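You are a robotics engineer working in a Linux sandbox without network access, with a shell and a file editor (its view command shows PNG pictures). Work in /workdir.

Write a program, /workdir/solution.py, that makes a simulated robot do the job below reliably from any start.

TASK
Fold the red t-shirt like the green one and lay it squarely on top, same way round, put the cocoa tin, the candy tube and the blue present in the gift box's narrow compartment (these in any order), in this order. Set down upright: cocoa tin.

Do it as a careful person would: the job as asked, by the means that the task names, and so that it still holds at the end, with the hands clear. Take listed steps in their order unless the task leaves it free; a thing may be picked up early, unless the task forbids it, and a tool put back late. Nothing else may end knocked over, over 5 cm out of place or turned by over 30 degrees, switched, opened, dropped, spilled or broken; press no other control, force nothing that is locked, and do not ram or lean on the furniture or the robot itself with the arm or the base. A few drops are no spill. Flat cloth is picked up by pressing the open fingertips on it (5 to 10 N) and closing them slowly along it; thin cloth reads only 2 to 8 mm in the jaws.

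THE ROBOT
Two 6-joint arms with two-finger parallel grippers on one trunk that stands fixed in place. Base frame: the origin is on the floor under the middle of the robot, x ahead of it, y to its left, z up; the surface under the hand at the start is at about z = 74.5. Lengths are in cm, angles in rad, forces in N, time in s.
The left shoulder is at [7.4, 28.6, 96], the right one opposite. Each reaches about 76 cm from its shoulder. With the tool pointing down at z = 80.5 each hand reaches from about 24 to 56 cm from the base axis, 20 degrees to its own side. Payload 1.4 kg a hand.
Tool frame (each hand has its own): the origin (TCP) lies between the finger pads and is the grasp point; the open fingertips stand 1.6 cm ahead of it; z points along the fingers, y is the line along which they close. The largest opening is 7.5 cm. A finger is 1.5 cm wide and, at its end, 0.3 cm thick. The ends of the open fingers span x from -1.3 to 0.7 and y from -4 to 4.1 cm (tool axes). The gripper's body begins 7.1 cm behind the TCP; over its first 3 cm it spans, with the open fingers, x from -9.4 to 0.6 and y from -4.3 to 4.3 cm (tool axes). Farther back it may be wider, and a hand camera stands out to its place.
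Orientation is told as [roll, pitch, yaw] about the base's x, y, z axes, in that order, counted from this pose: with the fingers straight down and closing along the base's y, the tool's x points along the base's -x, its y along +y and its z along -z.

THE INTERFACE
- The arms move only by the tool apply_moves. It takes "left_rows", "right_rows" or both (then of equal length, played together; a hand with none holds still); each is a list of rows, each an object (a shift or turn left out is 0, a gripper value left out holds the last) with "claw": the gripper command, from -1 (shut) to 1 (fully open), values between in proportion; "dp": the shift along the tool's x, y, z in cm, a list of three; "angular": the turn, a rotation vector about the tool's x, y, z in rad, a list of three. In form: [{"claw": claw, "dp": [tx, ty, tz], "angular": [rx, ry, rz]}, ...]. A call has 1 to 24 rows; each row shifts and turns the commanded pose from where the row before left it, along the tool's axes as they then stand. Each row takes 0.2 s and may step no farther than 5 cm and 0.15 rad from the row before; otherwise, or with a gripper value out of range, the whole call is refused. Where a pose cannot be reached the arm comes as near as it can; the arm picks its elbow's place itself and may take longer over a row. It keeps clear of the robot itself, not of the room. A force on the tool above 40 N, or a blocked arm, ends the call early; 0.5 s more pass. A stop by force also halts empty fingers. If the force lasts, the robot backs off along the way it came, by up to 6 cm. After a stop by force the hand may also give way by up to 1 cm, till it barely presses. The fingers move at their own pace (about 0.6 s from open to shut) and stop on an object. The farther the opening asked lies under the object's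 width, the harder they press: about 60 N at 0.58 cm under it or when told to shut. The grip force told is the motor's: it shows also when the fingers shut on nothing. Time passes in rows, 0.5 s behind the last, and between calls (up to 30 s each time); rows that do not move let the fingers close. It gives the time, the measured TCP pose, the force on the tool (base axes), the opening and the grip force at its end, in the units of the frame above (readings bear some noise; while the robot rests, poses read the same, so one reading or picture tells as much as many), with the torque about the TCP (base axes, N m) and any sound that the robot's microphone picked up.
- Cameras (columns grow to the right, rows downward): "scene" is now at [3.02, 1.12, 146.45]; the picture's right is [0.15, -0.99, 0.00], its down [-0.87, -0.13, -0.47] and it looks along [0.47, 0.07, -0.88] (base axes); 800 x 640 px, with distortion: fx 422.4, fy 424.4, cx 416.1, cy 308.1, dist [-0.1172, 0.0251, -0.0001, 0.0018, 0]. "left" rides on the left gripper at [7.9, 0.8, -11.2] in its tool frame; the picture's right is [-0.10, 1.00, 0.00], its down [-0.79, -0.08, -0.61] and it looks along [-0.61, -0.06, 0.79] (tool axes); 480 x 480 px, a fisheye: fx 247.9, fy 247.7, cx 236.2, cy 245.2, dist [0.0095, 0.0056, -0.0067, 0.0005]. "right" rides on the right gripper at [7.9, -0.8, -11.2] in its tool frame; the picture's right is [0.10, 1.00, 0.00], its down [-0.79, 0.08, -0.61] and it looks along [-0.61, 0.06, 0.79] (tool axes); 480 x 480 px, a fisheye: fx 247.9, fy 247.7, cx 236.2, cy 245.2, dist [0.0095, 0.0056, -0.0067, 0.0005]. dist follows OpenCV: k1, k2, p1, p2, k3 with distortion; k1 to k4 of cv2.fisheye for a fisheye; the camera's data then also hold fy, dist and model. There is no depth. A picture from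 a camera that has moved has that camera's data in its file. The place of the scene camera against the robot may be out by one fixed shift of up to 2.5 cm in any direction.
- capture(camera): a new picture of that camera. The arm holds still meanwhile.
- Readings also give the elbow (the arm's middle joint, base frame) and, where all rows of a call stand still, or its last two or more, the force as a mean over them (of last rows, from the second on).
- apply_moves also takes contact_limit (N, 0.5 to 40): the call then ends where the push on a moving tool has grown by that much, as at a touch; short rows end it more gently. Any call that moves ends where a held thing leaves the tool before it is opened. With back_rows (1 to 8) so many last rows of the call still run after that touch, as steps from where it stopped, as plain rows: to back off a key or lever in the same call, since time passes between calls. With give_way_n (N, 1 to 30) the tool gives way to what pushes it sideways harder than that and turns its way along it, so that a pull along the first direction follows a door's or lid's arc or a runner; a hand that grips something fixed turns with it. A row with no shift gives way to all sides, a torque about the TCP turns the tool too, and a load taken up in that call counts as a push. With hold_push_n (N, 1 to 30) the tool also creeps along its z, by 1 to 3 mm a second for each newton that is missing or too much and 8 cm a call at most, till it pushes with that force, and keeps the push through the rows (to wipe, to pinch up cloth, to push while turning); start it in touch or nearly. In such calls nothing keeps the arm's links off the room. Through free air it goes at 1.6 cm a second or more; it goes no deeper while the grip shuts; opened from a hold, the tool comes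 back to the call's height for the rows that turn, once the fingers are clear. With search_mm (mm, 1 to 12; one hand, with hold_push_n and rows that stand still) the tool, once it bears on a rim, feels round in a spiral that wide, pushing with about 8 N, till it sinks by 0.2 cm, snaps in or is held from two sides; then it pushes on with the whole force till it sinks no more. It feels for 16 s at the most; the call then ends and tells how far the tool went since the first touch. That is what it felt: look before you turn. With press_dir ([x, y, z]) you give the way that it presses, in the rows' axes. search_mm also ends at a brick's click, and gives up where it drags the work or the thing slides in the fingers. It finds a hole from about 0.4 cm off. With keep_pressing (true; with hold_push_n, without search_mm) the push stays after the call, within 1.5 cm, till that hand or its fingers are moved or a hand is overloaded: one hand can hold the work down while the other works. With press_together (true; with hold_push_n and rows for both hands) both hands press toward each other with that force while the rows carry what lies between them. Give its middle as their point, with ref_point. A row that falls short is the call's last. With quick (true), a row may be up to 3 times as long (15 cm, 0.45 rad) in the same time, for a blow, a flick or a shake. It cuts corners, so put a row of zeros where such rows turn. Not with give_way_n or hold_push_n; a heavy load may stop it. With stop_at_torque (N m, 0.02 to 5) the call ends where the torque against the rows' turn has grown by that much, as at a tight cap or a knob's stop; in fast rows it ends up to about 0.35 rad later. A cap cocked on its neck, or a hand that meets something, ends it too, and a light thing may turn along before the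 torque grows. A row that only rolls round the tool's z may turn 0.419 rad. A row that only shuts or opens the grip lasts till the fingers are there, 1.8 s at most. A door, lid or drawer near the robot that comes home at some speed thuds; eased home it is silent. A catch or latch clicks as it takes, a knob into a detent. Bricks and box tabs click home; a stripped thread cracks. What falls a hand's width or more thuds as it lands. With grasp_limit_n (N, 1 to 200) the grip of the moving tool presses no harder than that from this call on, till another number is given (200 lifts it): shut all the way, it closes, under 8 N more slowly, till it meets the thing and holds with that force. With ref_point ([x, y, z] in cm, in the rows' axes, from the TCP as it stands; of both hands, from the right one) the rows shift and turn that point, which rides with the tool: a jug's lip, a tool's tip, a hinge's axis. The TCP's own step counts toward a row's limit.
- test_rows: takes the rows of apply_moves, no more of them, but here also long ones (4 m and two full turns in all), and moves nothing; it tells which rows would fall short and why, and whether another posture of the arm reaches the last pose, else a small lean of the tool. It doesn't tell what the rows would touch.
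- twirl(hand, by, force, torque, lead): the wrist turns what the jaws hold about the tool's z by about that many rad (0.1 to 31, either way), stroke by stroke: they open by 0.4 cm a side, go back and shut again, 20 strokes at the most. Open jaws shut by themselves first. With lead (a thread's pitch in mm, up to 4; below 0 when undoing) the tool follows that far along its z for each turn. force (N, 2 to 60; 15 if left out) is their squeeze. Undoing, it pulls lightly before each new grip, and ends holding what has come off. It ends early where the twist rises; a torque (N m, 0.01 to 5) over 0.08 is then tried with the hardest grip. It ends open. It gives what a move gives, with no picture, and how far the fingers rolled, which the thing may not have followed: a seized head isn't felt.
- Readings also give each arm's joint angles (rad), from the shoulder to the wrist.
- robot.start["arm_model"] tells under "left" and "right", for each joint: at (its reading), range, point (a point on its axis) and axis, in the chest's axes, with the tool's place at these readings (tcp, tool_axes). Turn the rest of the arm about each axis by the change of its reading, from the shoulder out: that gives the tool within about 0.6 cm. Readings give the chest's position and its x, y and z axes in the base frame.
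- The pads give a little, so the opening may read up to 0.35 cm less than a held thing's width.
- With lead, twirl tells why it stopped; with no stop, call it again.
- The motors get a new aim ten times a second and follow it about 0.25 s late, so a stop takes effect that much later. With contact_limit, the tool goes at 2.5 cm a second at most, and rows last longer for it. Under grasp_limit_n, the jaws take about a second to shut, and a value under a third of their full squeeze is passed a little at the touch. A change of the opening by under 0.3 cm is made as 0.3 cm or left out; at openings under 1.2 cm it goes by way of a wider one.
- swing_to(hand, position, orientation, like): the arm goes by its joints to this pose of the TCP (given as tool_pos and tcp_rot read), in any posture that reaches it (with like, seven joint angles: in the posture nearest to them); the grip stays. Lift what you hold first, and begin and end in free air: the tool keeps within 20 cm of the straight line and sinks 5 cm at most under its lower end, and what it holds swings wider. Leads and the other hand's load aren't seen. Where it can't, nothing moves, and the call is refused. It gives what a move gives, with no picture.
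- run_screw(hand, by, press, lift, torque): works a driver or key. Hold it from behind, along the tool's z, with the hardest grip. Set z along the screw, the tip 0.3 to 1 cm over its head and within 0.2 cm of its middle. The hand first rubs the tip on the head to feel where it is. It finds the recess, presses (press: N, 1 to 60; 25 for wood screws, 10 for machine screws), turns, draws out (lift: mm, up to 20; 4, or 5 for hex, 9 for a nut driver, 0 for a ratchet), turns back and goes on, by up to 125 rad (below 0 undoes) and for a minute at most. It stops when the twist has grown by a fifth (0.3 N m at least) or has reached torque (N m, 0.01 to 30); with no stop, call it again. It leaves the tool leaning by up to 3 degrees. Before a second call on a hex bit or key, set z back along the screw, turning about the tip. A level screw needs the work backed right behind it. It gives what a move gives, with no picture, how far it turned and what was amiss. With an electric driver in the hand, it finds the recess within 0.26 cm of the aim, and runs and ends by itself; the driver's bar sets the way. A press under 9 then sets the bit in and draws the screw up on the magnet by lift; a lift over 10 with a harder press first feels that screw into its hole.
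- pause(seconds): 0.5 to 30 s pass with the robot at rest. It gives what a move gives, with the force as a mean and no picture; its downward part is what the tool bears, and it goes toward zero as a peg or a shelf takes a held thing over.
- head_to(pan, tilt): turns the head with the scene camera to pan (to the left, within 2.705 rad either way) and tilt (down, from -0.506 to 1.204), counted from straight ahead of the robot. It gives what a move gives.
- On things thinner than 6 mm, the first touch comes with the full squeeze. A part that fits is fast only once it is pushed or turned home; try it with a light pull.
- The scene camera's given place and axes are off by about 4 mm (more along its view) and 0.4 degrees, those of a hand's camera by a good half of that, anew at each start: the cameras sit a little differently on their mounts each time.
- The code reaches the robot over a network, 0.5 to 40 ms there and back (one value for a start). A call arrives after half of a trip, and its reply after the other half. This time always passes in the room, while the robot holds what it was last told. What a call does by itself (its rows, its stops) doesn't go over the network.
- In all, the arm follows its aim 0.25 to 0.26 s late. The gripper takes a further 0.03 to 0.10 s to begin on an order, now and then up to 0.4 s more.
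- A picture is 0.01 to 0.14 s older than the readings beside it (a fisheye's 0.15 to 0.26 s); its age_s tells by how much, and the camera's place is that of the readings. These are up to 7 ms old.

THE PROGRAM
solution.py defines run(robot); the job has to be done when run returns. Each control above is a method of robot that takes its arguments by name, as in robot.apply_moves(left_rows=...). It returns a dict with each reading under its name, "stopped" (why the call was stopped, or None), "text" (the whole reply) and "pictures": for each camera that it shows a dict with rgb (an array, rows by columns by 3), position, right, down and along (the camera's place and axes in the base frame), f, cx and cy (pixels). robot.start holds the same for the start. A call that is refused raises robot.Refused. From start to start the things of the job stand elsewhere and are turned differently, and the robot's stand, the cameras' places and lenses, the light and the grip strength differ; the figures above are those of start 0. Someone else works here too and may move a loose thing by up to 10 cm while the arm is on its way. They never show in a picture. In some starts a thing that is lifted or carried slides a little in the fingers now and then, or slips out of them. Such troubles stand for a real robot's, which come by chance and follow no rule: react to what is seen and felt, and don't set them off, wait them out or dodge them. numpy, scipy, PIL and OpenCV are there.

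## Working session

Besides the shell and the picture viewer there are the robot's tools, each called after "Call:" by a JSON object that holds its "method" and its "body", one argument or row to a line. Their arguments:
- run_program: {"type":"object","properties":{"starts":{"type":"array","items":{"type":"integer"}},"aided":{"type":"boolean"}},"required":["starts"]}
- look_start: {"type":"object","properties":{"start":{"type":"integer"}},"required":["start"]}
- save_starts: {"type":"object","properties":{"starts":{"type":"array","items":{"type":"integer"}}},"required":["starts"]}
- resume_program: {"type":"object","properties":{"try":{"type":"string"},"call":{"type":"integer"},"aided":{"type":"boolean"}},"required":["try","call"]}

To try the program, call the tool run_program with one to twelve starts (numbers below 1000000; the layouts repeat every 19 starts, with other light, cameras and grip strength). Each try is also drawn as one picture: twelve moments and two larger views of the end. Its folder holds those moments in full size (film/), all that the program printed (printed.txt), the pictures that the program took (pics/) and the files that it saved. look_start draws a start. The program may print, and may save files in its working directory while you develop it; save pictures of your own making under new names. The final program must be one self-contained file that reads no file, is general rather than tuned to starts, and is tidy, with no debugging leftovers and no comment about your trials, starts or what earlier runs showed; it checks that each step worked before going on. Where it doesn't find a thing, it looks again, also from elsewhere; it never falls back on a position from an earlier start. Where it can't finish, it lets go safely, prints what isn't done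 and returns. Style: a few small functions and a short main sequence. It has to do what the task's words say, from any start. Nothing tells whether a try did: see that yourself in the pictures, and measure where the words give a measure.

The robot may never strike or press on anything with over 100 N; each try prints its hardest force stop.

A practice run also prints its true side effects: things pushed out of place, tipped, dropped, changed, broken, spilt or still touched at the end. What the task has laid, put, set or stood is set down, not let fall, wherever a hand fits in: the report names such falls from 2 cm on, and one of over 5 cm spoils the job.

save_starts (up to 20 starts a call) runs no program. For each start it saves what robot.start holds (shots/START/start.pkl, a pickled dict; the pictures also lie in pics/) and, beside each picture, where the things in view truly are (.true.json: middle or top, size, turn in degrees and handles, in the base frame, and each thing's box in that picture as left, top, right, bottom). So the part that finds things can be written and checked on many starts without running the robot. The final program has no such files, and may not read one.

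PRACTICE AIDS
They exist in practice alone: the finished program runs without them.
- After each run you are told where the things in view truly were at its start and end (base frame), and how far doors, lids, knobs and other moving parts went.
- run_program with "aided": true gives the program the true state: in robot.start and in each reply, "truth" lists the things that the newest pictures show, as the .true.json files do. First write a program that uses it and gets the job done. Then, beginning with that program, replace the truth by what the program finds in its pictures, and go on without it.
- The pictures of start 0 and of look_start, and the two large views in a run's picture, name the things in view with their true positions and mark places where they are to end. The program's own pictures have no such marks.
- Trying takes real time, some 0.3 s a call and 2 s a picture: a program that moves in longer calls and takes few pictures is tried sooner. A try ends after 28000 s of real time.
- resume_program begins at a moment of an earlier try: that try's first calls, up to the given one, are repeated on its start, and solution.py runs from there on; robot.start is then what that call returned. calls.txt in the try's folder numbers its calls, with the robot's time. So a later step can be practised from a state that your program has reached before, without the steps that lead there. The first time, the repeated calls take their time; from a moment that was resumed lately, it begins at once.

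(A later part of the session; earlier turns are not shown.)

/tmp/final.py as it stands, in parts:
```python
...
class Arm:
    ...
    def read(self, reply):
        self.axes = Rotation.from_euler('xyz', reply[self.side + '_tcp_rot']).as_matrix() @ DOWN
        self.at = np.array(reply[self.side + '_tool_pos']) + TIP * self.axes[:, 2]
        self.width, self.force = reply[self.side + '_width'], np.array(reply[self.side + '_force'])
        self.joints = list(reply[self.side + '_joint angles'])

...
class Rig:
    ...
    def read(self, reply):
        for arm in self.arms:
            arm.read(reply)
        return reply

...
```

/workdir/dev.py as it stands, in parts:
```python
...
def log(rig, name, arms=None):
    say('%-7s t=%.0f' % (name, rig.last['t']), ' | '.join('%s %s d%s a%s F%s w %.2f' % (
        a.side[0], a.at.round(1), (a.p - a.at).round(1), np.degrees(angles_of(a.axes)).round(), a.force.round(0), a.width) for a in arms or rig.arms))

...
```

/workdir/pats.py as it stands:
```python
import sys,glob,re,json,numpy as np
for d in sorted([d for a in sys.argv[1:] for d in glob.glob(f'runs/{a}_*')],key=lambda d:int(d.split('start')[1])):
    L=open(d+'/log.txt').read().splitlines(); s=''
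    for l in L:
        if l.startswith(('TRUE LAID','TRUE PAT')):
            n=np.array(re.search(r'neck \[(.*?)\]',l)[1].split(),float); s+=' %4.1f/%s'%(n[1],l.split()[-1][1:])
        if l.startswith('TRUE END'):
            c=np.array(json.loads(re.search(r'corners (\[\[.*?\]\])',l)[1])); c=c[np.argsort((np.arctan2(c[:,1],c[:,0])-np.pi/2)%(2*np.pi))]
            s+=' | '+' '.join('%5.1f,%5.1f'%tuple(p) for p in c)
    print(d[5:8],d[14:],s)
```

Call:
{"method": "run_program", "body": {
  "starts": [78,79,80,81,82,83,84,85,87,89,90,92],
  "aided": true
}}

```text
start 78: the program ran to its end; ended at 304 s after 206 calls; force stops 0; side effects: none; picture: runs/045_start78/film.png
truly, at the start (base frame, cm): red t-shirt middle [47.9, 26.8, 74.7], its own corners (two of the hem, then the upper outer ends) [[25.9, 8.7, 74.7], [23.7, 42.0, 74.7], [57.7, 52.8, 74.8], [61.0, 2.4, 74.8]], the middle of its top edge [68.1, 28.1, 74.7], 100% lying open; cocoa tin middle [24.4, -34.9, 77.5], turned 16.0 degrees; gift box's narrow compartment top [62.3, -16.7, 74.9], turned -92.0 degrees; candy tube middle [46.5, -33.8, 78.2], turned -74.0 degrees; blue present middle [40.3, -40.6, 76.3], turned -173.0 degrees; folded green t-shirt middle [44.1, -16.1, 75.9], turned -93.0 degrees; flat gift box middle [49.0, -16.2, 76.0], turned -92.0 degrees
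truly, at the end (base frame, cm): red t-shirt middle [43.5, -15.5, 78.1], its own corners (two of the hem, then the upper outer ends) [[52.2, -12.6, 77.2], [51.5, -20.4, 77.9], [46.6, -13.4, 77.1], [44.5, -18.4, 77.5]], the middle of its top edge [54.2, -16.4, 77.1], 29% lying open; cocoa tin middle [62.3, -17.3, 77.9], turned 90.0 degrees; gift box's narrow compartment top [62.3, -16.7, 74.9], turned -92.0 degrees; candy tube middle [61.9, -11.0, 78.6], turned -68.0 degrees; blue present middle [61.8, -24.2, 76.7], turned -93.0 degrees; folded green t-shirt middle [44.1, -16.0, 75.9], turned -93.0 degrees
Done.

start 79: the program ran to its end; ended at 306 s after 199 calls; force stops 0; side effects: none; picture: runs/045_start79/film.png
truly, at the start (base frame, cm): red t-shirt middle [54.9, 36.4, 74.7], its own corners (two of the hem, then the upper outer ends) [[33.8, 17.2, 74.7], [30.0, 50.3, 74.7], [63.5, 62.7, 74.8], [69.2, 12.6, 74.8]], the middle of its top edge [75.1, 38.7, 74.7], 100% lying open; cocoa tin middle [51.3, -30.1, 77.5], turned 14.0 degrees; gift box's narrow compartment top [59.5, -9.4, 74.9], turned -91.0 degrees; candy tube middle [27.5, -27.6, 78.2], turned -157.0 degrees; blue present middle [37.7, -34.1, 76.3], turned -26.0 degrees; folded green t-shirt middle [41.4, -9.1, 75.9], turned -91.0 degrees; flat gift box middle [46.3, -9.2, 76.0], turned -91.0 degrees
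truly, at the end (base frame, cm): red t-shirt middle [39.9, -9.2, 78.2], its own corners (two of the hem, then the upper outer ends) [[48.8, -6.9, 78.1], [49.1, -8.6, 77.1], [41.7, -4.2, 77.1], [40.8, -13.2, 77.9]], the middle of its top edge [50.3, -11.1, 77.8], 26% lying open; cocoa tin middle [59.5, -2.9, 77.9], turned 23.0 degrees; gift box's narrow compartment top [59.5, -9.4, 74.9], turned -91.0 degrees; candy tube middle [59.0, -9.5, 78.6], turned -93.0 degrees; blue present middle [59.3, -16.7, 76.7], turned -7.0 degrees; folded green t-shirt middle [41.6, -8.6, 75.9], turned -89.0 degrees
Done.

start 80: the program ran to its end; ended at 297 s after 198 calls; force stops 0; side effects: none; picture: runs/045_start80/film.png
truly, at the start (base frame, cm): red t-shirt middle [50.6, 29.2, 74.7], its own corners (two of the hem, then the upper outer ends) [[24.0, 18.9, 74.7], [32.3, 51.1, 74.7], [68.0, 50.8, 74.8], [55.4, 2.0, 74.8]], the middle of its top edge [70.2, 24.2, 74.7], 100% lying open; cocoa tin middle [32.0, -35.2, 77.5], turned -40.0 degrees; gift box's narrow compartment top [57.0, -12.5, 74.9], turned -83.0 degrees; candy tube middle [55.7, -35.7, 78.2], turned 23.0 degrees; blue present middle [40.7, -33.5, 76.3], turned 26.0 degrees; folded green t-shirt middle [39.0, -14.7, 75.9], turned -84.0 degrees; flat gift box middle [43.9, -14.0, 76.0], turned -83.0 degrees
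truly, at the end (base frame, cm): red t-shirt middle [37.5, -13.7, 78.2], its own corners (two of the hem, then the upper outer ends) [[44.2, -7.9, 78.2], [47.0, -15.7, 77.1], [39.0, -10.7, 77.1], [38.4, -16.7, 77.7]], the middle of its top edge [48.8, -13.1, 77.1], 28% lying open; cocoa tin middle [56.7, -13.0, 77.9], turned -15.0 degrees; gift box's narrow compartment top [57.0, -12.5, 74.9], turned -83.0 degrees; candy tube middle [55.6, -6.3, 78.6], turned 34.0 degrees; blue present middle [58.2, -19.7, 76.7], turned 5.0 degrees; folded green t-shirt middle [39.3, -13.6, 75.9], turned -81.0 degrees; flat gift box middle [43.9, -14.0, 76.0], turned -83.0 degrees
Done.

start 81: the program ran to its end; ended at 330 s after 215 calls; force stops 0; side effects: none; picture: runs/045_start81/film.png
truly, at the start (base frame, cm): red t-shirt middle [49.6, 28.3, 74.7], its own corners (two of the hem, then the upper outer ends) [[28.8, 8.8, 74.7], [24.5, 41.8, 74.7], [57.8, 54.8, 74.8], [64.2, 4.7, 74.8]], the middle of its top edge [69.7, 30.9, 74.7], 100% lying open; cocoa tin middle [51.7, -40.6, 77.5], turned -66.0 degrees; gift box's narrow compartment top [59.5, -18.3, 74.9], turned -100.0 degrees; candy tube middle [22.4, -26.8, 78.2], turned 59.0 degrees; blue present middle [42.7, -37.9, 76.3], turned -86.0 degrees; folded green t-shirt middle [41.6, -15.0, 75.9], turned -101.0 degrees; flat gift box middle [46.5, -15.9, 76.0], turned -100.0 degrees
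truly, at the end (base frame, cm): red t-shirt middle [40.0, -15.0, 78.1], its own corners (two of the hem, then the upper outer ends) [[48.0, -10.7, 77.8], [49.0, -20.5, 77.1], [44.3, -13.9, 77.1], [41.9, -18.1, 77.8]], the middle of its top edge [50.9, -16.8, 77.1], 29% lying open; cocoa tin middle [60.3, -12.2, 77.9], turned -63.0 degrees; gift box's narrow compartment top [59.5, -18.3, 74.9], turned -100.0 degrees; candy tube middle [59.0, -18.9, 78.6], turned 66.0 degrees; blue present middle [58.0, -25.9, 76.7], turned -101.0 degrees; folded green t-shirt middle [41.7, -15.0, 75.9], turned -101.0 degrees; flat gift box middle [46.5, -15.9, 76.0], turned -100.0 degrees
Done.

start 82: the program ran to its end; ended at 324 s after 208 calls; force stops 0; side effects: none; picture: runs/045_start82/film.png
truly, at the start (base frame, cm): red t-shirt middle [48.3, 29.6, 74.7], its own corners (two of the hem, then the upper outer ends) [[22.6, 17.3, 74.7], [28.5, 50.1, 74.7], [64.1, 52.4, 74.8], [55.1, 2.7, 74.8]], the middle of its top edge [68.3, 26.0, 74.7], 100% lying open; cocoa tin middle [29.7, -40.2, 77.5], turned 3.0 degrees; gift box's narrow compartment top [55.5, -14.9, 74.9], turned -95.0 degrees; candy tube middle [35.6, -32.3, 78.2], turned 63.0 degrees; blue present middle [51.0, -41.0, 76.3], turned -109.0 degrees; folded green t-shirt middle [37.4, -13.3, 75.9], turned -96.0 degrees; flat gift box middle [42.3, -13.7, 76.0], turned -95.0 degrees
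truly, at the end (base frame, cm): red t-shirt middle [37.0, -12.0, 78.2], its own corners (two of the hem, then the upper outer ends) [[45.4, -7.0, 78.2], [45.1, -13.5, 78.1], [37.3, -8.1, 77.1], [36.9, -13.6, 77.8]], the middle of its top edge [47.8, -14.2, 77.9], 27% lying open; cocoa tin middle [55.0, -15.7, 77.9], turned 18.0 degrees; gift box's narrow compartment top [55.5, -14.9, 74.9], turned -95.0 degrees; candy tube middle [55.8, -8.8, 78.6], turned 64.0 degrees; blue present middle [55.0, -22.2, 76.7], turned -95.0 degrees; folded green t-shirt middle [38.1, -11.5, 75.9], turned -92.0 degrees; flat gift box middle [42.3, -13.7, 76.0], turned -95.0 degrees
Done.

start 83: the program ran to its end; ended at 308 s after 205 calls; force stops 0; side effects: none; picture: runs/045_start83/film.png
truly, at the start (base frame, cm): red t-shirt middle [47.9, 31.0, 74.7], its own corners (two of the hem, then the upper outer ends) [[22.7, 17.7, 74.7], [27.2, 50.7, 74.7], [62.7, 54.5, 74.8], [55.9, 4.5, 74.8]], the middle of its top edge [68.0, 28.3, 74.7], 100% lying open; cocoa tin middle [24.0, -39.3, 77.5], turned 88.0 degrees; gift box's narrow compartment top [54.0, -17.9, 74.9], turned -87.0 degrees; candy tube middle [39.7, -40.9, 78.2], turned 132.0 degrees; blue present middle [48.9, -38.9, 76.3], turned -140.0 degrees; folded green t-shirt middle [35.8, -19.1, 75.9], turned -87.0 degrees; flat gift box middle [40.7, -18.7, 76.0], turned -87.0 degrees
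truly, at the end (base frame, cm): red t-shirt middle [33.8, -17.5, 78.1], its own corners (two of the hem, then the upper outer ends) [[43.0, -11.9, 78.4], [43.4, -20.5, 77.4], [34.1, -15.1, 77.1], [35.8, -20.4, 77.5]], the middle of its top edge [44.6, -18.3, 77.5], 29% lying open; cocoa tin middle [53.9, -18.7, 77.9], turned 81.0 degrees; gift box's narrow compartment top [54.0, -17.9, 74.9], turned -87.0 degrees; candy tube middle [53.5, -11.8, 78.6], turned 155.0 degrees; blue present middle [54.5, -25.3, 76.7], turned -86.0 degrees; folded green t-shirt middle [35.9, -19.0, 75.9], turned -87.0 degrees; flat gift box middle [40.7, -18.7, 76.0], turned -87.0 degrees
Done.

start 84: the program ran to its end; ended at 307 s after 206 calls; force stops 0; side effects: none; picture: runs/045_start84/film.png
truly, at the start (base frame, cm): red t-shirt middle [46.8, 29.0, 74.7], its own corners (two of the hem, then the upper outer ends) [[24.1, 11.7, 74.7], [23.2, 45.0, 74.7], [57.6, 54.6, 74.8], [59.0, 4.1, 74.8]], the middle of its top edge [67.1, 29.6, 74.7], 100% lying open; cocoa tin middle [47.7, -40.4, 77.5], turned -120.0 degrees; gift box's narrow compartment top [61.8, -12.8, 74.9], turned -73.0 degrees; candy tube middle [25.7, -38.3, 78.2], turned 20.0 degrees; blue present middle [40.2, -39.4, 76.3], turned -79.0 degrees; folded green t-shirt middle [44.4, -18.1, 75.9], turned -74.0 degrees; flat gift box middle [49.1, -16.6, 76.0], turned -73.0 degrees
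truly, at the end (base frame, cm): red t-shirt middle [42.7, -17.3, 78.1], its own corners (two of the hem, then the upper outer ends) [[50.4, -12.4, 77.7], [52.9, -16.4, 77.1], [42.6, -13.2, 77.1], [43.8, -19.6, 77.8]], the middle of its top edge [53.6, -14.7, 77.6], 28% lying open; cocoa tin middle [60.0, -6.6, 77.9], turned -90.0 degrees; gift box's narrow compartment top [61.8, -12.8, 74.9], turned -73.0 degrees; candy tube middle [62.6, -13.1, 78.6], turned 107.0 degrees; blue present middle [64.0, -19.6, 76.7], turned -74.0 degrees; folded green t-shirt middle [44.4, -16.7, 75.9], turned -71.0 degrees
Done.

start 85: the program ran to its end; ended at 318 s after 209 calls; force stops 0; side effects: none; picture: runs/045_start85/film.png
truly, at the start (base frame, cm): red t-shirt middle [52.1, 31.6, 74.7], its own corners (two of the hem, then the upper outer ends) [[31.5, 11.9, 74.7], [26.9, 44.9, 74.7], [60.0, 58.1, 74.8], [66.9, 8.2, 74.8]], the middle of its top edge [72.2, 34.4, 74.7], 100% lying open; cocoa tin middle [33.7, -32.9, 77.5], turned -52.0 degrees; gift box's narrow compartment top [64.0, -11.3, 74.9], turned -95.0 degrees; candy tube middle [54.4, -32.6, 78.2], turned 80.0 degrees; blue present middle [47.0, -31.7, 76.3], turned 43.0 degrees; folded green t-shirt middle [45.9, -9.7, 75.9], turned -96.0 degrees; flat gift box middle [50.8, -10.1, 76.0], turned -95.0 degrees
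truly, at the end (base frame, cm): red t-shirt middle [45.0, -9.2, 78.1], its own corners (two of the hem, then the upper outer ends) [[53.5, -8.3, 78.3], [54.0, -14.1, 78.0], [47.5, -5.3, 77.1], [48.5, -11.6, 77.5]], the middle of its top edge [55.0, -11.0, 77.6], 28% lying open; cocoa tin middle [63.7, -11.7, 77.9], turned -24.0 degrees; gift box's narrow compartment top [64.0, -11.3, 74.9], turned -95.0 degrees; candy tube middle [64.4, -5.0, 78.6], turned 86.0 degrees; blue present middle [62.7, -18.9, 76.7], turned 81.0 degrees
Done.

start 87: the program ran to its end; ended at 328 s after 216 calls; force stops 0; side effects: none; picture: runs/045_start87/film.png
truly, at the start (base frame, cm): red t-shirt middle [47.8, 33.8, 74.7], its own corners (two of the hem, then the upper outer ends) [[23.4, 19.2, 74.7], [26.1, 52.3, 74.7], [61.3, 58.0, 74.8], [57.2, 7.8, 74.8]], the middle of its top edge [68.0, 32.2, 74.7], 100% lying open; cocoa tin middle [25.0, -34.4, 77.5], turned 103.0 degrees; gift box's narrow compartment top [56.3, -12.6, 74.9], turned -97.0 degrees; candy tube middle [32.9, -34.2, 78.2], turned -83.0 degrees; blue present middle [53.6, -36.7, 76.3], turned -22.0 degrees; folded green t-shirt middle [38.3, -10.5, 75.9], turned -97.0 degrees; flat gift box middle [43.2, -11.0, 76.0], turned -97.0 degrees
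truly, at the end (base frame, cm): red t-shirt middle [36.3, -10.0, 78.2], its own corners (two of the hem, then the upper outer ends) [[43.4, -6.8, 78.6], [45.3, -12.7, 77.6], [40.4, -7.3, 77.1], [38.9, -12.9, 77.8]], the middle of its top edge [46.7, -11.7, 77.1], 27% lying open; cocoa tin middle [55.5, -12.9, 77.9], turned 131.0 degrees; gift box's narrow compartment top [56.3, -12.5, 74.9], turned -97.0 degrees; candy tube middle [56.4, -5.4, 78.6], turned -62.0 degrees; blue present middle [55.3, -19.3, 76.7], turned -7.0 degrees; folded green t-shirt middle [38.3, -10.4, 75.9], turned -97.0 degrees; flat gift box middle [43.2, -11.0, 76.0], turned -97.0 degrees
Done.

start 89: the program ran to its end; ended at 293 s after 202 calls; force stops 0; side effects: none; picture: runs/045_start89/film.png
truly, at the start (base frame, cm): red t-shirt middle [52.5, 29.9, 74.7], its own corners (two of the hem, then the upper outer ends) [[29.9, 12.5, 74.7], [28.8, 45.8, 74.7], [63.2, 55.5, 74.8], [64.8, 5.1, 74.8]], the middle of its top edge [72.8, 30.6, 74.7], 100% lying open; cocoa tin middle [30.6, -29.6, 77.5], turned -38.0 degrees; gift box's narrow compartment top [57.6, -7.7, 74.9], turned -91.0 degrees; candy tube middle [41.5, -25.8, 78.2], turned -18.0 degrees; blue present middle [48.4, -25.4, 76.3], turned -111.0 degrees; folded green t-shirt middle [39.5, -7.3, 75.9], turned -92.0 degrees; flat gift box middle [44.4, -7.3, 76.0], turned -91.0 degrees
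truly, at the end (base frame, cm): red t-shirt middle [38.8, -6.3, 78.0], its own corners (two of the hem, then the upper outer ends) [[49.0, -4.5, 77.1], [48.8, -8.7, 77.1], [39.7, -2.3, 77.1], [40.8, -8.5, 77.4]], the middle of its top edge [49.6, -8.0, 78.3], 28% lying open; cocoa tin middle [57.5, -8.4, 77.9], turned -1.0 degrees; gift box's narrow compartment top [57.6, -7.7, 74.9], turned -91.0 degrees; candy tube middle [57.0, -1.8, 78.6], turned -30.0 degrees; blue present middle [57.3, -15.4, 76.7], turned -95.0 degrees; folded green t-shirt middle [39.5, -7.3, 75.9], turned -92.0 degrees
Done.

start 90: the program ran to its end; ended at 331 s after 218 calls; force stops 0; side effects: none; picture: runs/045_start90/film.png
truly, at the start (base frame, cm): red t-shirt middle [54.1, 32.3, 74.7], its own corners (two of the hem, then the upper outer ends) [[30.1, 16.9, 74.7], [31.9, 50.1, 74.7], [66.9, 56.8, 74.8], [64.2, 6.4, 74.8]], the middle of its top edge [74.4, 31.2, 74.7], 100% lying open; cocoa tin middle [53.6, -35.0, 77.5], turned 94.0 degrees; gift box's narrow compartment top [68.0, -10.5, 74.9], turned -83.0 degrees; candy tube middle [29.4, -20.3, 78.2], turned 56.0 degrees; blue present middle [31.1, -31.9, 76.3], turned -124.0 degrees; folded green t-shirt middle [50.0, -12.7, 75.9], turned -84.0 degrees; flat gift box middle [54.9, -12.1, 76.0], turned -83.0 degrees
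truly, at the end (base frame, cm): red t-shirt middle [48.0, -13.3, 78.1], its own corners (two of the hem, then the upper outer ends) [[55.2, -8.9, 77.6], [59.2, -16.4, 77.1], [51.2, -11.6, 77.1], [50.2, -16.6, 77.5]], the middle of its top edge [58.4, -11.3, 77.2], 29% lying open; cocoa tin middle [68.3, -11.1, 77.9], turned 106.0 degrees; gift box's narrow compartment top [68.0, -10.5, 74.9], turned -83.0 degrees; candy tube middle [66.8, -3.8, 78.6], turned 9.0 degrees; blue present middle [69.4, -17.4, 76.7], turned -63.0 degrees
Done.

start 92: the program ran to its end; ended at 314 s after 205 calls; force stops 0; side effects: none; picture: runs/045_start92/film.png
truly, at the start (base frame, cm): red t-shirt middle [53.6, 21.2, 74.7], its own corners (two of the hem, then the upper outer ends) [[32.2, 2.3, 74.7], [28.9, 35.4, 74.7], [62.5, 47.4, 74.8], [67.5, -2.8, 74.8]], the middle of its top edge [73.8, 23.2, 74.7], 100% lying open; cocoa tin middle [33.8, -44.0, 77.5], turned 58.0 degrees; gift box's narrow compartment top [65.6, -24.5, 74.9], turned -104.0 degrees; candy tube middle [56.2, -45.7, 78.2], turned -141.0 degrees; blue present middle [43.4, -45.0, 76.3], turned -163.0 degrees; folded green t-shirt middle [47.9, -20.2, 75.9], turned -104.0 degrees; flat gift box middle [52.7, -21.4, 76.0], turned -104.0 degrees
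truly, at the end (base frame, cm): red t-shirt middle [47.1, -19.8, 78.2], its own corners (two of the hem, then the upper outer ends) [[56.6, -18.7, 77.5], [56.0, -26.7, 77.1], [50.9, -20.8, 77.1], [46.1, -23.1, 77.7]], the middle of its top edge [57.4, -22.5, 77.8], 28% lying open; cocoa tin middle [65.1, -24.9, 77.9], turned 80.0 degrees; gift box's narrow compartment top [65.6, -24.5, 74.9], turned -104.0 degrees; candy tube middle [66.9, -18.4, 78.6], turned -136.0 degrees; blue present middle [63.6, -31.8, 76.7], turned -104.0 degrees; folded green t-shirt middle [48.0, -20.2, 75.9], turned -104.0 degrees
Done.
```

```bash
cd /workdir; mkdir -p old/045 && cp p*.py main1.py dev.py old/045/; python sum.py 045 | cut -c1-150; python sum.py 045 LAID | cut -c1-70;  python pats.py 045; python fin.py v/f.png 6 10 79.5 $(ls -d runs/045_* | sort -t t -k3 -n)
```

```text
 78 -10.7,  9.0 -10.6, -8.5   9.0, -9.5   9.4,  9.2 n 10.1, 0.1 80.4 | 21.5 -7.8..-7.4 | 0.22, 0.24 0.22 0.84 0.72
 79  -9.9,  8.8 -11.9, -8.0   7.2,-11.0   8.9,  6.2 n  8.7,-2.7 80.2 | 22.3 -6.7..-7.6 | 0.24, 0.22 0.19 0.79 0.74
 80 -11.4,  9.3 -12.0, -8.0   8.0, -9.7  10.2,  7.1 n  9.5,-1.0 80.2 | 20.8 -7.0..-6.6 | 0.2, 0.17 0.2 0.7 0.75
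 81 -11.2,  8.6 -11.4, -9.9   8.7, -8.8   8.4,  9.1 n  9.4,-0.0 80.2 | 21.2 -6.8..-6.8 | 0.21, 0.23 0.19 0.87 0.76 LAPSE stopped in row 7 (right hand)
 82 -10.8,  8.5 -10.4, -9.3   9.4,-10.4   8.9,  7.3 n  9.8,-2.4 80.4 | 22.3 -7.9..-7.7 | 0.22, 0.26 0.22 0.74 0.7
 83 -10.8, 11.5 -12.4, -7.7   6.6, -9.4   8.7, 10.1 n  8.7, 0.3 80.5 | 21.8 -7.5..-7.2 | 0.22, 0.22 0.22 0.79 0.72
 84 -10.9,  9.7 -12.0, -8.5   7.8,-10.4   8.9,  7.5 n  9.3,-1.1 80.1 | 21.1 -7.4..-7.4 | 0.22, 0.22 0.22 0.71 0.73
 85 -10.5,  8.4 -11.8, -8.2   9.4, -9.3   8.5, 10.0 n  9.2,-0.4 80.3 | 21.6 -8.0..-7.4 | 0.22, 0.22 0.2 0.69 0.56
 87 -11.1,  8.1 -12.7, -7.7   7.1,-10.7   8.4,  8.0 n  8.5,-0.3 80.4 | 21.1 -7.4..-7.1 | 0.23, 0.26 0.2 0.78 0.7 LAPSE [('right', "row 1 (row 1: the a
 89  -9.6,  9.7 -10.9, -7.2   8.4, -9.3   9.1,  9.5 n 10.1,-0.3 80.5 | 21.7 -7.4..-7.7 | 0.22, 0.28 0.22 0.73 0.67
 90 -11.8,  8.4 -12.5, -9.3   6.5,-11.7   7.6,  8.4 n  8.4,-0.1 80.2 | 21.1 -7.8..-6.8 | 0.2, 0.2 0.23 0.78 0.74 LAPSE [('right', "row 1 (row 1: the a
 92  -9.2,  9.6  -9.2, -8.2   9.0, -9.8   9.5,  8.7 n  9.7, 0.0 80.7 | 21.1 -6.7..-7.3 | 0.23, 0.23 0.21 0.69 0.67
    -10.8   8.9 -11.9  -8.2   8.2  -9.8   8.9   8.6   9.4  -0.3  80.3
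      0.7   0.9   1.0   0.7   1.0   0.8   0.6   1.2   0.6   0.9   0.2
 78  -8.4,  7.3 -10.7, -8.4   9.2, -8.8   8.7,  7.5 n  9.8, 0.3 83.4 |
 79  -9.1,  5.6 -11.8, -7.7   7.4,-10.7   8.8,  6.3 n  9.1,-2.1 82.5 |
 80 -11.0,  5.5 -11.9, -7.5   8.9, -8.9  10.0,  5.7 n  9.0,-1.2 82.7 |
 81 -11.7,  4.2 -11.4, -9.0   9.3, -8.5   8.3,  7.2 n  9.5, 0.1 82.9 |
 82  -8.4,  6.7 -10.1, -9.3   9.9, -9.8   9.6,  6.6 n 10.3,-1.9 82.3 |
 83 -10.5,  5.9 -12.5, -7.1   6.2,-10.4   8.8,  6.8 n  8.8,-1.3 83.7 |
 84  -9.3,  6.6 -11.6, -7.6   8.5,-10.5   8.9,  6.0 n  9.2,-1.6 83.4 |
 85  -9.7,  6.6 -11.9, -7.9   8.7,-10.6   8.1,  7.9 n  9.5,-1.5 82.5 |
 87  -9.6,  6.2 -12.2, -6.6   7.2,-11.0   9.8,  6.0 n  9.2,-1.0 82.1 |
 89  -7.1,  7.7 -11.0, -7.1   8.4,-10.0   9.8,  6.8 n  9.9,-1.2 82.3 |
 90  -9.7,  5.9 -12.0, -8.3   8.8, -9.9   8.4,  7.2 n  8.6,-0.6 82.1 |
 92  -9.0,  7.5  -9.0, -7.8   9.3, -9.4  10.5,  5.4 n  9.8,-0.1 83.2 |
     -9.4   6.4 -11.7  -7.8   8.8  -9.9   8.9   6.7   9.3  -1.2  82.6
      1.2   0.9   1.0   0.8   1.0   0.8   0.7   0.7   0.5   0.7   0.5
045 78   0.3/3.4  0.3/1.4  0.4/1.3  0.3/1.3  0.2/1.3  0.2/1.3  0.0/1.3  0.0/1.3  0.0/0.8  0.1/0.8  0.1/0.4 | -10.7,  9.0 -10.6, -8.5   9.0, -9.5   9.4,  9.2
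045 79  -2.1/2.5 -2.5/1.6 -2.5/1.5 -2.5/1.5 -2.7/1.5 -2.8/1.5 -2.8/1.4 -2.8/1.3 -2.8/0.6 -2.7/0.5 -2.7/0.2 |  -9.9,  8.8 -11.9, -8.0   7.2,-11.0   8.9,  6.2
045 80  -1.2/2.7 -1.0/1.8 -0.9/1.7 -0.9/1.7 -0.9/1.7 -1.0/1.7 -1.1/1.6 -1.1/1.5 -1.1/0.7 -1.0/0.7 -1.0/0.2 | -11.4,  9.3 -12.0, -8.0   8.0, -9.7  10.2,  7.1
045 81   0.1/2.9  0.1/0.5  0.3/0.5  0.1/0.5  0.1/0.4 -0.0/0.5 -0.0/0.5 -0.0/0.5 -0.1/0.3 -0.0/0.3 -0.0/0.2 | -11.2,  8.6 -11.4, -9.9   8.7, -8.8   8.4,  9.1
045 82  -1.9/2.3 -2.1/0.6 -2.0/0.6 -2.0/0.6 -2.2/0.6 -2.2/0.5 -2.5/0.4 -2.5/0.4 -2.5/0.4 -2.4/0.4 -2.4/0.4 | -10.8,  8.5 -10.4, -9.3   9.4,-10.4   8.9,  7.3
045 83  -1.3/3.7  0.4/1.4  0.4/1.3  0.3/1.3  0.2/1.3  0.3/1.3  0.2/1.3  0.2/1.2  0.2/1.1  0.3/1.0  0.3/0.5 | -10.8, 11.5 -12.4, -7.7   6.6, -9.4   8.7, 10.1
045 84  -1.6/3.4 -1.3/0.8 -1.1/0.7 -1.1/0.7 -1.2/0.7 -1.2/0.7 -1.2/0.7 -1.2/0.7 -1.2/0.4 -1.2/0.1 -1.1/0.1 | -10.9,  9.7 -12.0, -8.5   7.8,-10.4   8.9,  7.5
045 85  -1.5/2.5 -0.3/0.8 -0.2/0.8 -0.3/0.5 -0.4/0.5 -0.4/0.5 -0.4/0.5 -0.4/0.4 -0.4/0.2 -0.4/0.3 -0.4/0.3 | -10.5,  8.4 -11.8, -8.2   9.4, -9.3   8.5, 10.0
045 87  -1.0/2.1 -0.2/1.5 -0.1/1.5 -0.1/1.5 -0.2/1.5 -0.2/1.5 -0.3/1.4 -0.3/1.3 -0.4/0.4 -0.3/0.5 -0.3/0.5 | -11.1,  8.1 -12.7, -7.7   7.1,-10.7   8.4,  8.0
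045 89  -1.2/2.3 -0.2/1.2 -0.3/1.2 -0.3/1.2 -0.3/1.2 -0.4/1.2 -0.4/1.0 -0.4/1.0 -0.4/0.5 -0.4/0.5 -0.3/0.5 |  -9.6,  9.7 -10.9, -7.2   8.4, -9.3   9.1,  9.5
045 90  -0.6/2.1 -0.2/0.9  0.0/0.8 -0.1/0.8 -0.1/0.9 -0.1/0.8 -0.2/0.8 -0.2/0.6 -0.2/0.3 -0.1/0.3 -0.1/0.2 | -11.8,  8.4 -12.5, -9.3   6.5,-11.7   7.6,  8.4
045 92  -0.1/3.2  0.4/1.0  0.4/1.0  0.3/1.0  0.2/1.0  0.1/1.0  0.0/1.0  0.0/1.0  0.0/0.7  0.0/1.1  0.0/0.7 |  -9.2,  9.6  -9.2, -8.2   9.0, -9.8   9.5,  8.7
```

View /workdir/v/f.png

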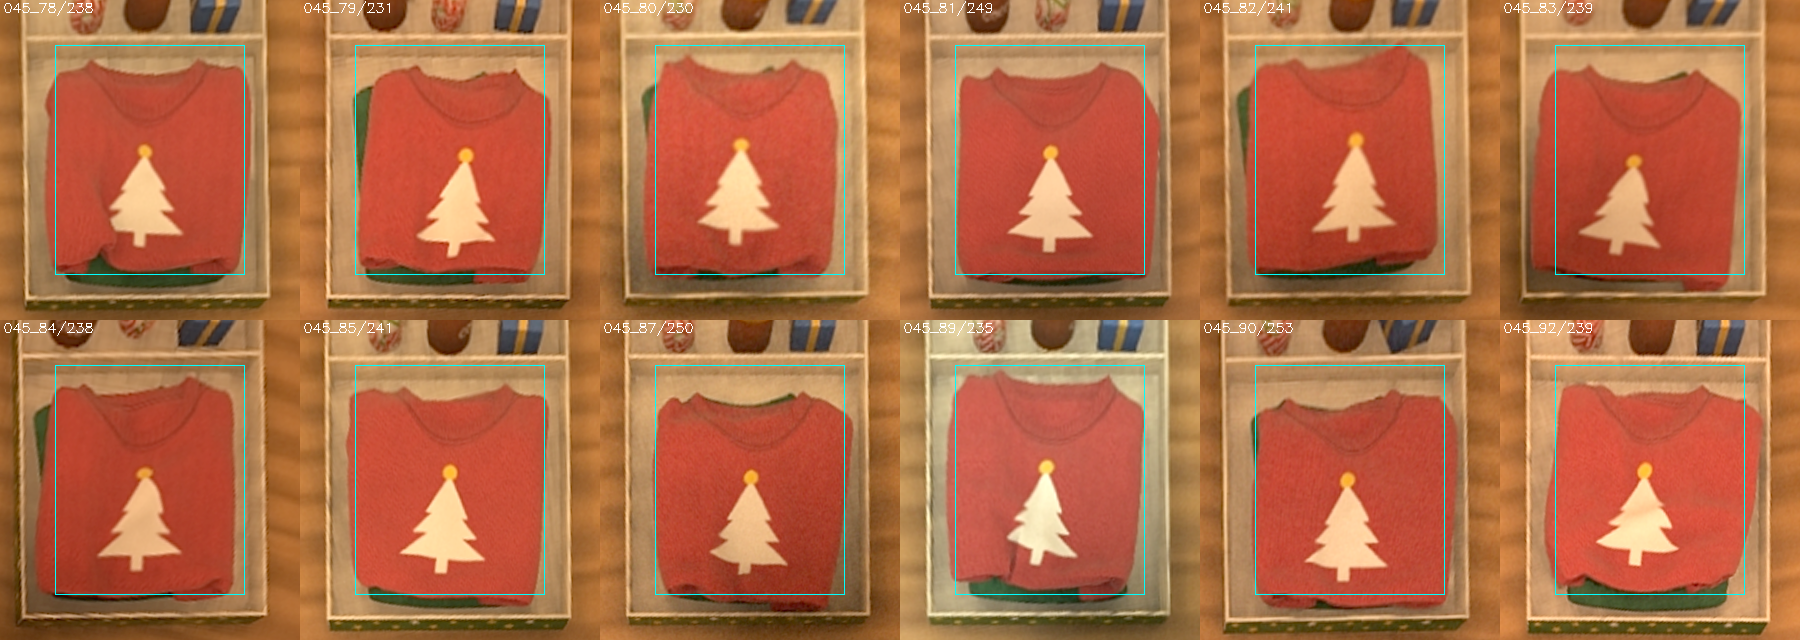

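```bash
cd /workdir && cat > drag.py <<'E'
import sys,glob,re,json,numpy as np
for d in sorted([d for a in sys.argv[1:] for d in glob.glob(f'runs/{a}_*')],key=lambda d:(d[:8],int(d.split('start')[1]))):
    L=open(d+'/log.txt').read().splitlines(); s=''
    g0=np.array(re.findall(r'\((.*?)°\)',L[0])[2].split(),float); a=np.radians(g0[2]); V=np.array([-np.sin(a),np.cos(a)]); last=None
    for l in L:
        if l.startswith(('TRUE MID','TRUE LAID','TRUE PAT','TRUE END')):
            g=np.array(re.search(r'g\((.*?)°',l)[1].split(),float); n=np.array(re.search(r'neck \[(.*?)\]',l)[1].split(),float)
            dv=(g[:2]-g0[:2])@V
            if l[5]=='L' or last is None or abs(dv-last)>.25 or l[5]=='E': s+=' %s %.1f/%.0f'%(l[5],dv,g[2]-g0[2])+(' n%.1f'%n[1] if l[5] in 'LE' else '')
            last=dv
        if l.startswith('laid'):
            s+=' ['+' '.join(re.sub(r'\s+',' ',x) for x in re.findall(r'[dF]\[(.*?)\]',l)[1::2])+']'
    print(d[5:8],d[14:],s)
E
python drag.py 041 045
```

```text
041 75  M 0.0/0 [-0. -0. 2. 1. 0. 1.] L 0.0/0 n0.3 P 0.3/1 E 0.3/1 n0.2
041 76  M 0.0/0 [ 1. -1. 1. -0. -2. 0.] L 0.0/0 n0.1 E 0.0/0 n0.0
041 77  M 0.0/0 [-3. 1. 2. -2. -2. 0.] L 0.0/0 n-1.5 E 0.2/0 n-0.8
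041 85  M 0.0/0 [-1. -0. 1. -0. -4. 0.] L 0.0/0 n0.2 E 0.0/0 n0.2
041 86  M 0.0/0 [-2. -1. 1.  2. -0. 0.] L 0.0/0 n-0.9 E 0.0/0 n-0.5
041 87  M 0.0/0 [-5. -0. 1.  1. -2. -1.] L 0.0/0 n-1.2 E 0.0/0 n-0.4
041 88  M 0.0/0 [ 3. -3. 2. 2. 0. 2.] L 0.0/0 n-0.7 P 0.3/0 E 0.3/0 n-0.3
041 89  M 0.0/0 [-4. 1. 2. -0. -1. 0.] L 0.0/0 n-2.2 P 0.3/1 E 0.3/1 n-1.6
041 90  M 0.0/0 [ 1. -2. 1. 2. 1. 1.] L 0.0/0 n-1.4 P 1.2/3 E 1.2/3 n-1.3
041 91  M 0.0/0 [-1. 0. 2. -0. -0. 1.] L 0.0/0 n-1.9 P 0.7/2 E 0.7/2 n-1.8
041 92  M 0.0/0 [-4. 2. 2. -0. -3. 0.] L 0.0/0 n0.2 E 0.2/1 n0.4
041 93  M 0.0/0 [-5. 1. 2. -1. -2. -1.] L 0.0/0 n-1.6 P 1.0/0 E 1.0/0 n-2.0
045 78  M 0.0/0 [-0. -1. 2. 0. 0. 0.] L 0.0/0 n0.3 E 0.1/0 n0.1
045 79  M 0.0/0 [ 0. -1. 2. -0. -2. 0.] L 0.0/0 n-2.1 P 0.5/2 E 0.5/2 n-2.7
045 80  M 0.0/0 [-6. 2. 2.  0. -1. 1.] L 0.0/0 n-1.2 P 1.1/3 E 1.1/3 n-1.0
045 81  M 0.0/0 [-1. 0. 2.  0. -3. -1.] L 0.0/0 n0.1 E 0.0/0 n-0.0
045 82  M 0.0/0 [ 2. -1. 2. -0. -3. 0.] L 0.0/0 n-1.9 P 1.9/4 E 1.9/4 n-2.4
045 83  M 0.0/0 [-1. -1. 2.  3. 1. -1.] L 0.0/0 n-1.3 E -0.0/0 n0.3
045 84  M 0.0/0 [ 0. -2. 2.  1. -1. 0.] L 0.0/0 n-1.6 P 1.3/3 E 1.3/3 n-1.1
045 85  M 0.0/0 [0. 1. 1. -1. -3. 1.] L 0.0/0 n-1.5 E 0.1/0 n-0.4
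045 87  M 0.0/0 [-2. -1. 2. -1. -3. 0.] L 0.0/0 n-1.0 E 0.1/0 n-0.3
045 89  M 0.0/0 [-4. -0. 2. 0. 1. 0.] L 0.0/0 n-1.2 E 0.0/0 n-0.3
045 90  M 0.0/0 [-6. 2. 2. 3. 1. 1.] L 0.0/0 n-0.6 P 0.3/2 E 0.3/2 n-0.1
045 92  M 0.0/0 [-2. 2. 2.  2. -1. 1.] L 0.0/0 n-0.1 E 0.0/0 n0.0
```

```bash
cd /workdir && for r in 045_start{79,80,82,84} 041_start{90,91,93}; do echo $r; grep -A1 "^pat\|^laid" runs/$r/log.txt | grep -v "^--" | head -8 | sed 's/own.*neck/neck/' | cut -c1-175; done
```

```text
045_start79
laid    t=137 l [46.1 -4.  79.9] d[ 0.4  0.5 -1.1] a[ -7.  -4. -42.] F[ 0. -1.  2.] w 0.72 | r [34.  -3.6 80.4] d[-0.2 -0.4 -0.8] a[ 17.  29. -21.] F[-0. -2.  0.] w 0.72
TRUE LAID g(41.4 -9.1 -1°) corners [[-9.1, 5.6], [-11.8, -7.7], [7.4, -10.7], [8.8, 6.3]] neck [ 9.1 -2.1] top 82.5
pat     t=153 r [35.  -2.4 78.3] d[-0.5 -0.5 -1.6] a[-0. 19. -1.] F[-1. -1.  5.] w 2.04
TRUE PAT g(41.6 -8.6 1°) corners [[-9.7, 7.9], [-11.7, -8.0], [7.3, -10.9], [9.0, 6.5]] neck [ 9.  -2.5] top 81.6
pat     t=158 r [41.6 -2.4 78.5] d[-0.8 -0.6 -2.2] a[-0. 19. -0.] F[-1. -0.  4.] w 2.04
TRUE PAT g(41.6 -8.6 1°) corners [[-9.8, 8.0], [-11.8, -8.0], [7.3, -10.9], [8.9, 6.6]] neck [ 9.  -2.5] top 81.5
pat     t=164 r [47.8 -2.6 78.4] d[-0.7 -0.4 -2.4] a[-0. 18. -0.] F[-4. -2.  5.] w 2.04
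TRUE PAT g(41.6 -8.6 1°) corners [[-9.8, 8.1], [-11.7, -7.9], [7.3, -10.9], [8.9, 6.5]] neck [ 9.  -2.5] top 81.5
045_start80
laid    t=139 l [43.6 -8.1 78.8] d[ 0.6  0.5 -1.2] a[ -1.  -9. -37.] F[-6.  2.  2.] w 0.60 | r [31.  -9.9 80.2] d[-0.6 -0.8 -0.5] a[ 19.  23. -22.] F[ 0. -1.  1.] w 0.72
TRUE LAID g(39.0 -14.7 6°) corners [[10.0, 5.7], [-11.0, 5.5], [-11.9, -7.5], [8.9, -8.9]] neck [ 9.  -1.2] top 82.7
pat     t=155 r [31.8 -8.6 78.2] d[-0.4 -0.4 -1.2] a[ 8. 18. -0.] F[-2. -2.  7.] w 2.00
TRUE PAT g(39.3 -13.6 9°) corners [[10.1, 6.8], [-10.7, 7.9], [-12.0, -7.8], [9.0, -9.1]] neck [ 9.6 -1. ] top 81.8
pat     t=160 r [38.2 -7.8 78.3] d[-0.5 -0.4 -1.7] a[ 8. 18. -0.] F[-0. -1.  6.] w 1.98
TRUE PAT g(39.3 -13.6 9°) corners [[10.0, 6.9], [-10.7, 8.2], [-12.0, -7.8], [9.1, -8.8]] neck [ 9.5 -0.9] top 81.7
pat     t=165 r [44.9 -6.8 78.3] d[-0.9 -0.5 -2.1] a[ 8. 19.  0.] F[-0. -0.  5.] w 1.98
TRUE PAT g(39.3 -13.6 9°) corners [[10.2, 7.1], [-10.8, 8.2], [-12.0, -7.7], [9.1, -8.8]] neck [ 9.6 -0.9] top 81.7
045_start82
laid    t=167 l [43.3 -8.7 80. ] d[ 0.3  0.5 -1. ] a[-11.  -5. -46.] F[ 2. -1.  2.] w 0.70 | r [30.3 -7.7 79.9] d[-0.2 -0.4 -0.3] a[ 15.  23. -20.] F[-0. -3.  0.] w 0.67
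TRUE LAID g(37.4 -13.3 -6°) corners [[-8.4, 6.7], [-10.1, -9.3], [9.9, -9.8], [9.6, 6.6]] neck [10.3 -1.9] top 82.3
pat     t=178 r [30.9 -7.9 77.8] d[ 0.   0.1 -0.8] a[-4. 16. -2.] F[-3. -2.  6.] w 1.98
TRUE PAT g(38.1 -11.5 -2°) corners [[-10.4, 8.3], [-10.2, -9.4], [9.8, -10.2], [9.8, 6.8]] neck [10.3 -2.1] top 80.6
pat     t=183 r [38.  -7.8 78.2] d[-0.7 -0.5 -1.5] a[-4. 19. -1.] F[-1. -1.  4.] w 1.98
TRUE PAT g(38.1 -11.5 -2°) corners [[-10.4, 8.4], [-10.2, -9.3], [9.8, -10.1], [9.8, 6.9]] neck [10.2 -2. ] top 80.6
pat     t=188 r [44.5 -8.2 78.2] d[-1.  -0.6 -1.8] a[-5. 19. -0.] F[-0. -0.  2.] w 1.98
TRUE PAT g(38.1 -11.5 -2°) corners [[-10.4, 8.4], [-10.2, -9.3], [9.8, -10.1], [9.8, 6.9]] neck [10.2 -2. ] top 80.6
045_start84
laid    t=144 l [ 47.5 -12.4  79.9] d[ 0.9  1.  -1.5] a[ 11.  -5. -39.] F[ 0. -2.  2.] w 0.67 | r [ 34.8 -15.2  80.2] d[-0.4 -0.4 -0.5] a[ 29.  30. -24.] F[ 1. -1.  0.] w 0.70
TRUE LAID g(44.4 -18.1 16°) corners [[8.9, 6.0], [-9.3, 6.6], [-11.6, -7.6], [8.5, -10.5]] neck [ 9.2 -1.6] top 83.4
pat     t=155 r [ 35.9 -13.7  78.1] d[-0.9 -0.3 -1.2] a[17. 18.  0.] F[ 0. -0.  4.] w 2.00
TRUE PAT g(44.4 -16.7 19°) corners [[9.3, 7.3], [-10.6, 9.1], [-11.7, -8.0], [8.5, -10.2]] neck [ 9.5 -1.3] top 80.8
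pat     t=160 r [ 42.2 -11.6  78.2] d[-1.2 -0.5 -1.7] a[17. 19.  0.] F[ 1. -0.  4.] w 2.00
TRUE PAT g(44.4 -16.7 19°) corners [[9.0, 7.4], [-10.6, 9.2], [-11.7, -8.1], [8.6, -10.1]] neck [ 9.3 -1.1] top 80.7
pat     t=165 r [48.4 -9.9 78.3] d[-1.2 -0.3 -2.2] a[17. 19.  0.] F[-0. -1.  4.] w 2.00
TRUE PAT g(44.4 -16.7 19°) corners [[9.0, 7.5], [-10.6, 9.2], [-11.7, -8.0], [8.6, -10.1]] neck [ 9.4 -1.1] top 80.7
041_start90
laid    t=156 l [53.4 -6.8 80.7] d[ 0.5  0.8 -1.4] a[  5.   3. -46.] F[ 1. -2.  1.] w 0.70 | r [41.6 -7.8 80.7] d[-0.7 -0.8 -1.2] a[ 25.  41. -22.] F[2. 1. 1.] w 0.62
TRUE LAID g(50.0 -12.7 6°) corners [[8.8, 7.1], [-8.7, 6.8], [-12.1, -8.9], [7.7, -11.7]] neck [ 9.1 -1.4] top 82.2
pat     t=179 r [42.6 -6.8 78.6] d[-1.1 -0.3 -2.2] a[ 8. 19. -1.] F[-1. -1.  5.] w 1.99
TRUE PAT g(49.9 -11.5 9°) corners [[9.2, 7.8], [-8.2, 8.9], [-12.3, -8.6], [7.6, -11.4]] neck [ 9.1 -1. ] top 80.8
pat     t=185 r [49.  -5.7 78.3] d[-1.1 -0.5 -2.3] a[ 7. 19. -0.] F[-2. -1.  5.] w 1.99
TRUE PAT g(49.9 -11.5 9°) corners [[8.8, 7.7], [-8.2, 8.9], [-12.3, -8.6], [7.6, -11.4]] neck [ 9.2 -0.9] top 80.8
pat     t=190 r [55.5 -5.  78.4] d[-1.3 -0.4 -2.9] a[ 8. 20.  0.] F[-6. -3.  5.] w 1.99
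TRUE PAT g(49.9 -11.5 9°) corners [[8.5, 7.9], [-9.0, 8.3], [-12.2, -8.6], [7.6, -11.4]] neck [ 9.2 -1.1] top 80.8
041_start91
laid    t=151 l [46.5 -8.7 80.8] d[ 0.4  0.5 -1.5] a[ -4.  -3. -44.] F[-1.  0.  2.] w 0.88 | r [33.5 -8.  80.4] d[-0.1 -0.7 -0.4] a[ 20.  28. -20.] F[-0. -0.  1.] w 0.70
TRUE LAID g(42.0 -13.7 0°) corners [[-11.6, 4.6], [-11.4, -8.7], [8.5, -9.5], [9.6, 5.9]] neck [ 9.1 -1.9] top 83.3
pat     t=164 r [35.  -7.1 78.4] d[-0.6 -0.5 -1.6] a[ 2. 18. -0.] F[-0. -1.  6.] w 2.02
TRUE PAT g(42.2 -13.0 2°) corners [[-9.7, 7.4], [-11.4, -8.7], [7.9, -10.0], [10.0, 7.3]] neck [ 9.4 -1.7] top 84.0
pat     t=169 r [41.3 -7.  78.4] d[-0.7 -0.5 -1.9] a[ 2. 19. -0.] F[ 0. -0.  5.] w 2.02
TRUE PAT g(42.2 -13.0 2°) corners [[-10.6, 7.4], [-11.4, -8.7], [8.0, -10.0], [10.0, 7.4]] neck [ 9.3 -1.6] top 82.6
pat     t=174 r [48.2 -6.7 78.6] d[-1.1 -0.6 -2.5] a[ 1. 19.  0.] F[-2. -0.  6.] w 2.00
TRUE PAT g(42.2 -13.0 2°) corners [[-10.6, 7.4], [-11.4, -8.7], [8.6, -9.4], [9.9, 7.5]] neck [ 9.5 -1.6] top 82.6
041_start93
laid    t=140 l [46.4 -6.  78.8] d[ 0.9  0.5 -1.3] a[ -5.  -4. -42.] F[-5.  1.  2.] w 0.75 | r [33.7 -8.  80.2] d[-0.3  0.1 -0.2] a[ 14.  27. -22.] F[-1. -2. -1.] w 0.60
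TRUE LAID g(41.5 -11.6 -2°) corners [[-7.7, 7.1], [-10.3, -8.8], [8.6, -10.4], [9.4, 6.5]] neck [ 9.5 -1.6] top 83.5
pat     t=153 r [34.8 -7.  78. ] d[-0.5 -0.4 -1.2] a[-2. 18. -1.] F[1. 1. 2.] w 2.00
TRUE PAT g(41.9 -10.6 -2°) corners [[-10.4, 7.5], [-10.2, -9.4], [8.8, -10.5], [8.9, 7.8]] neck [ 9.5 -1.7] top 81.5
pat     t=159 r [41.4 -7.3 78. ] d[-0.8 -0.3 -1.5] a[-2. 18. -1.] F[ 1. -1.  3.] w 2.00
TRUE PAT g(41.9 -10.6 -2°) corners [[-10.3, 7.5], [-10.2, -9.4], [8.7, -10.5], [8.9, 7.8]] neck [ 9.5 -1.7] top 81.4
pat     t=164 r [48.  -7.3 78.1] d[-1.  -0.4 -1.9] a[-2. 19. -0.] F[ 1. -0.  2.] w 2.00
TRUE PAT g(41.9 -10.6 -2°) corners [[-10.3, 7.5], [-10.2, -9.4], [8.7, -10.5], [8.9, 7.7]] neck [ 9.5 -1.8] top 81.4
```

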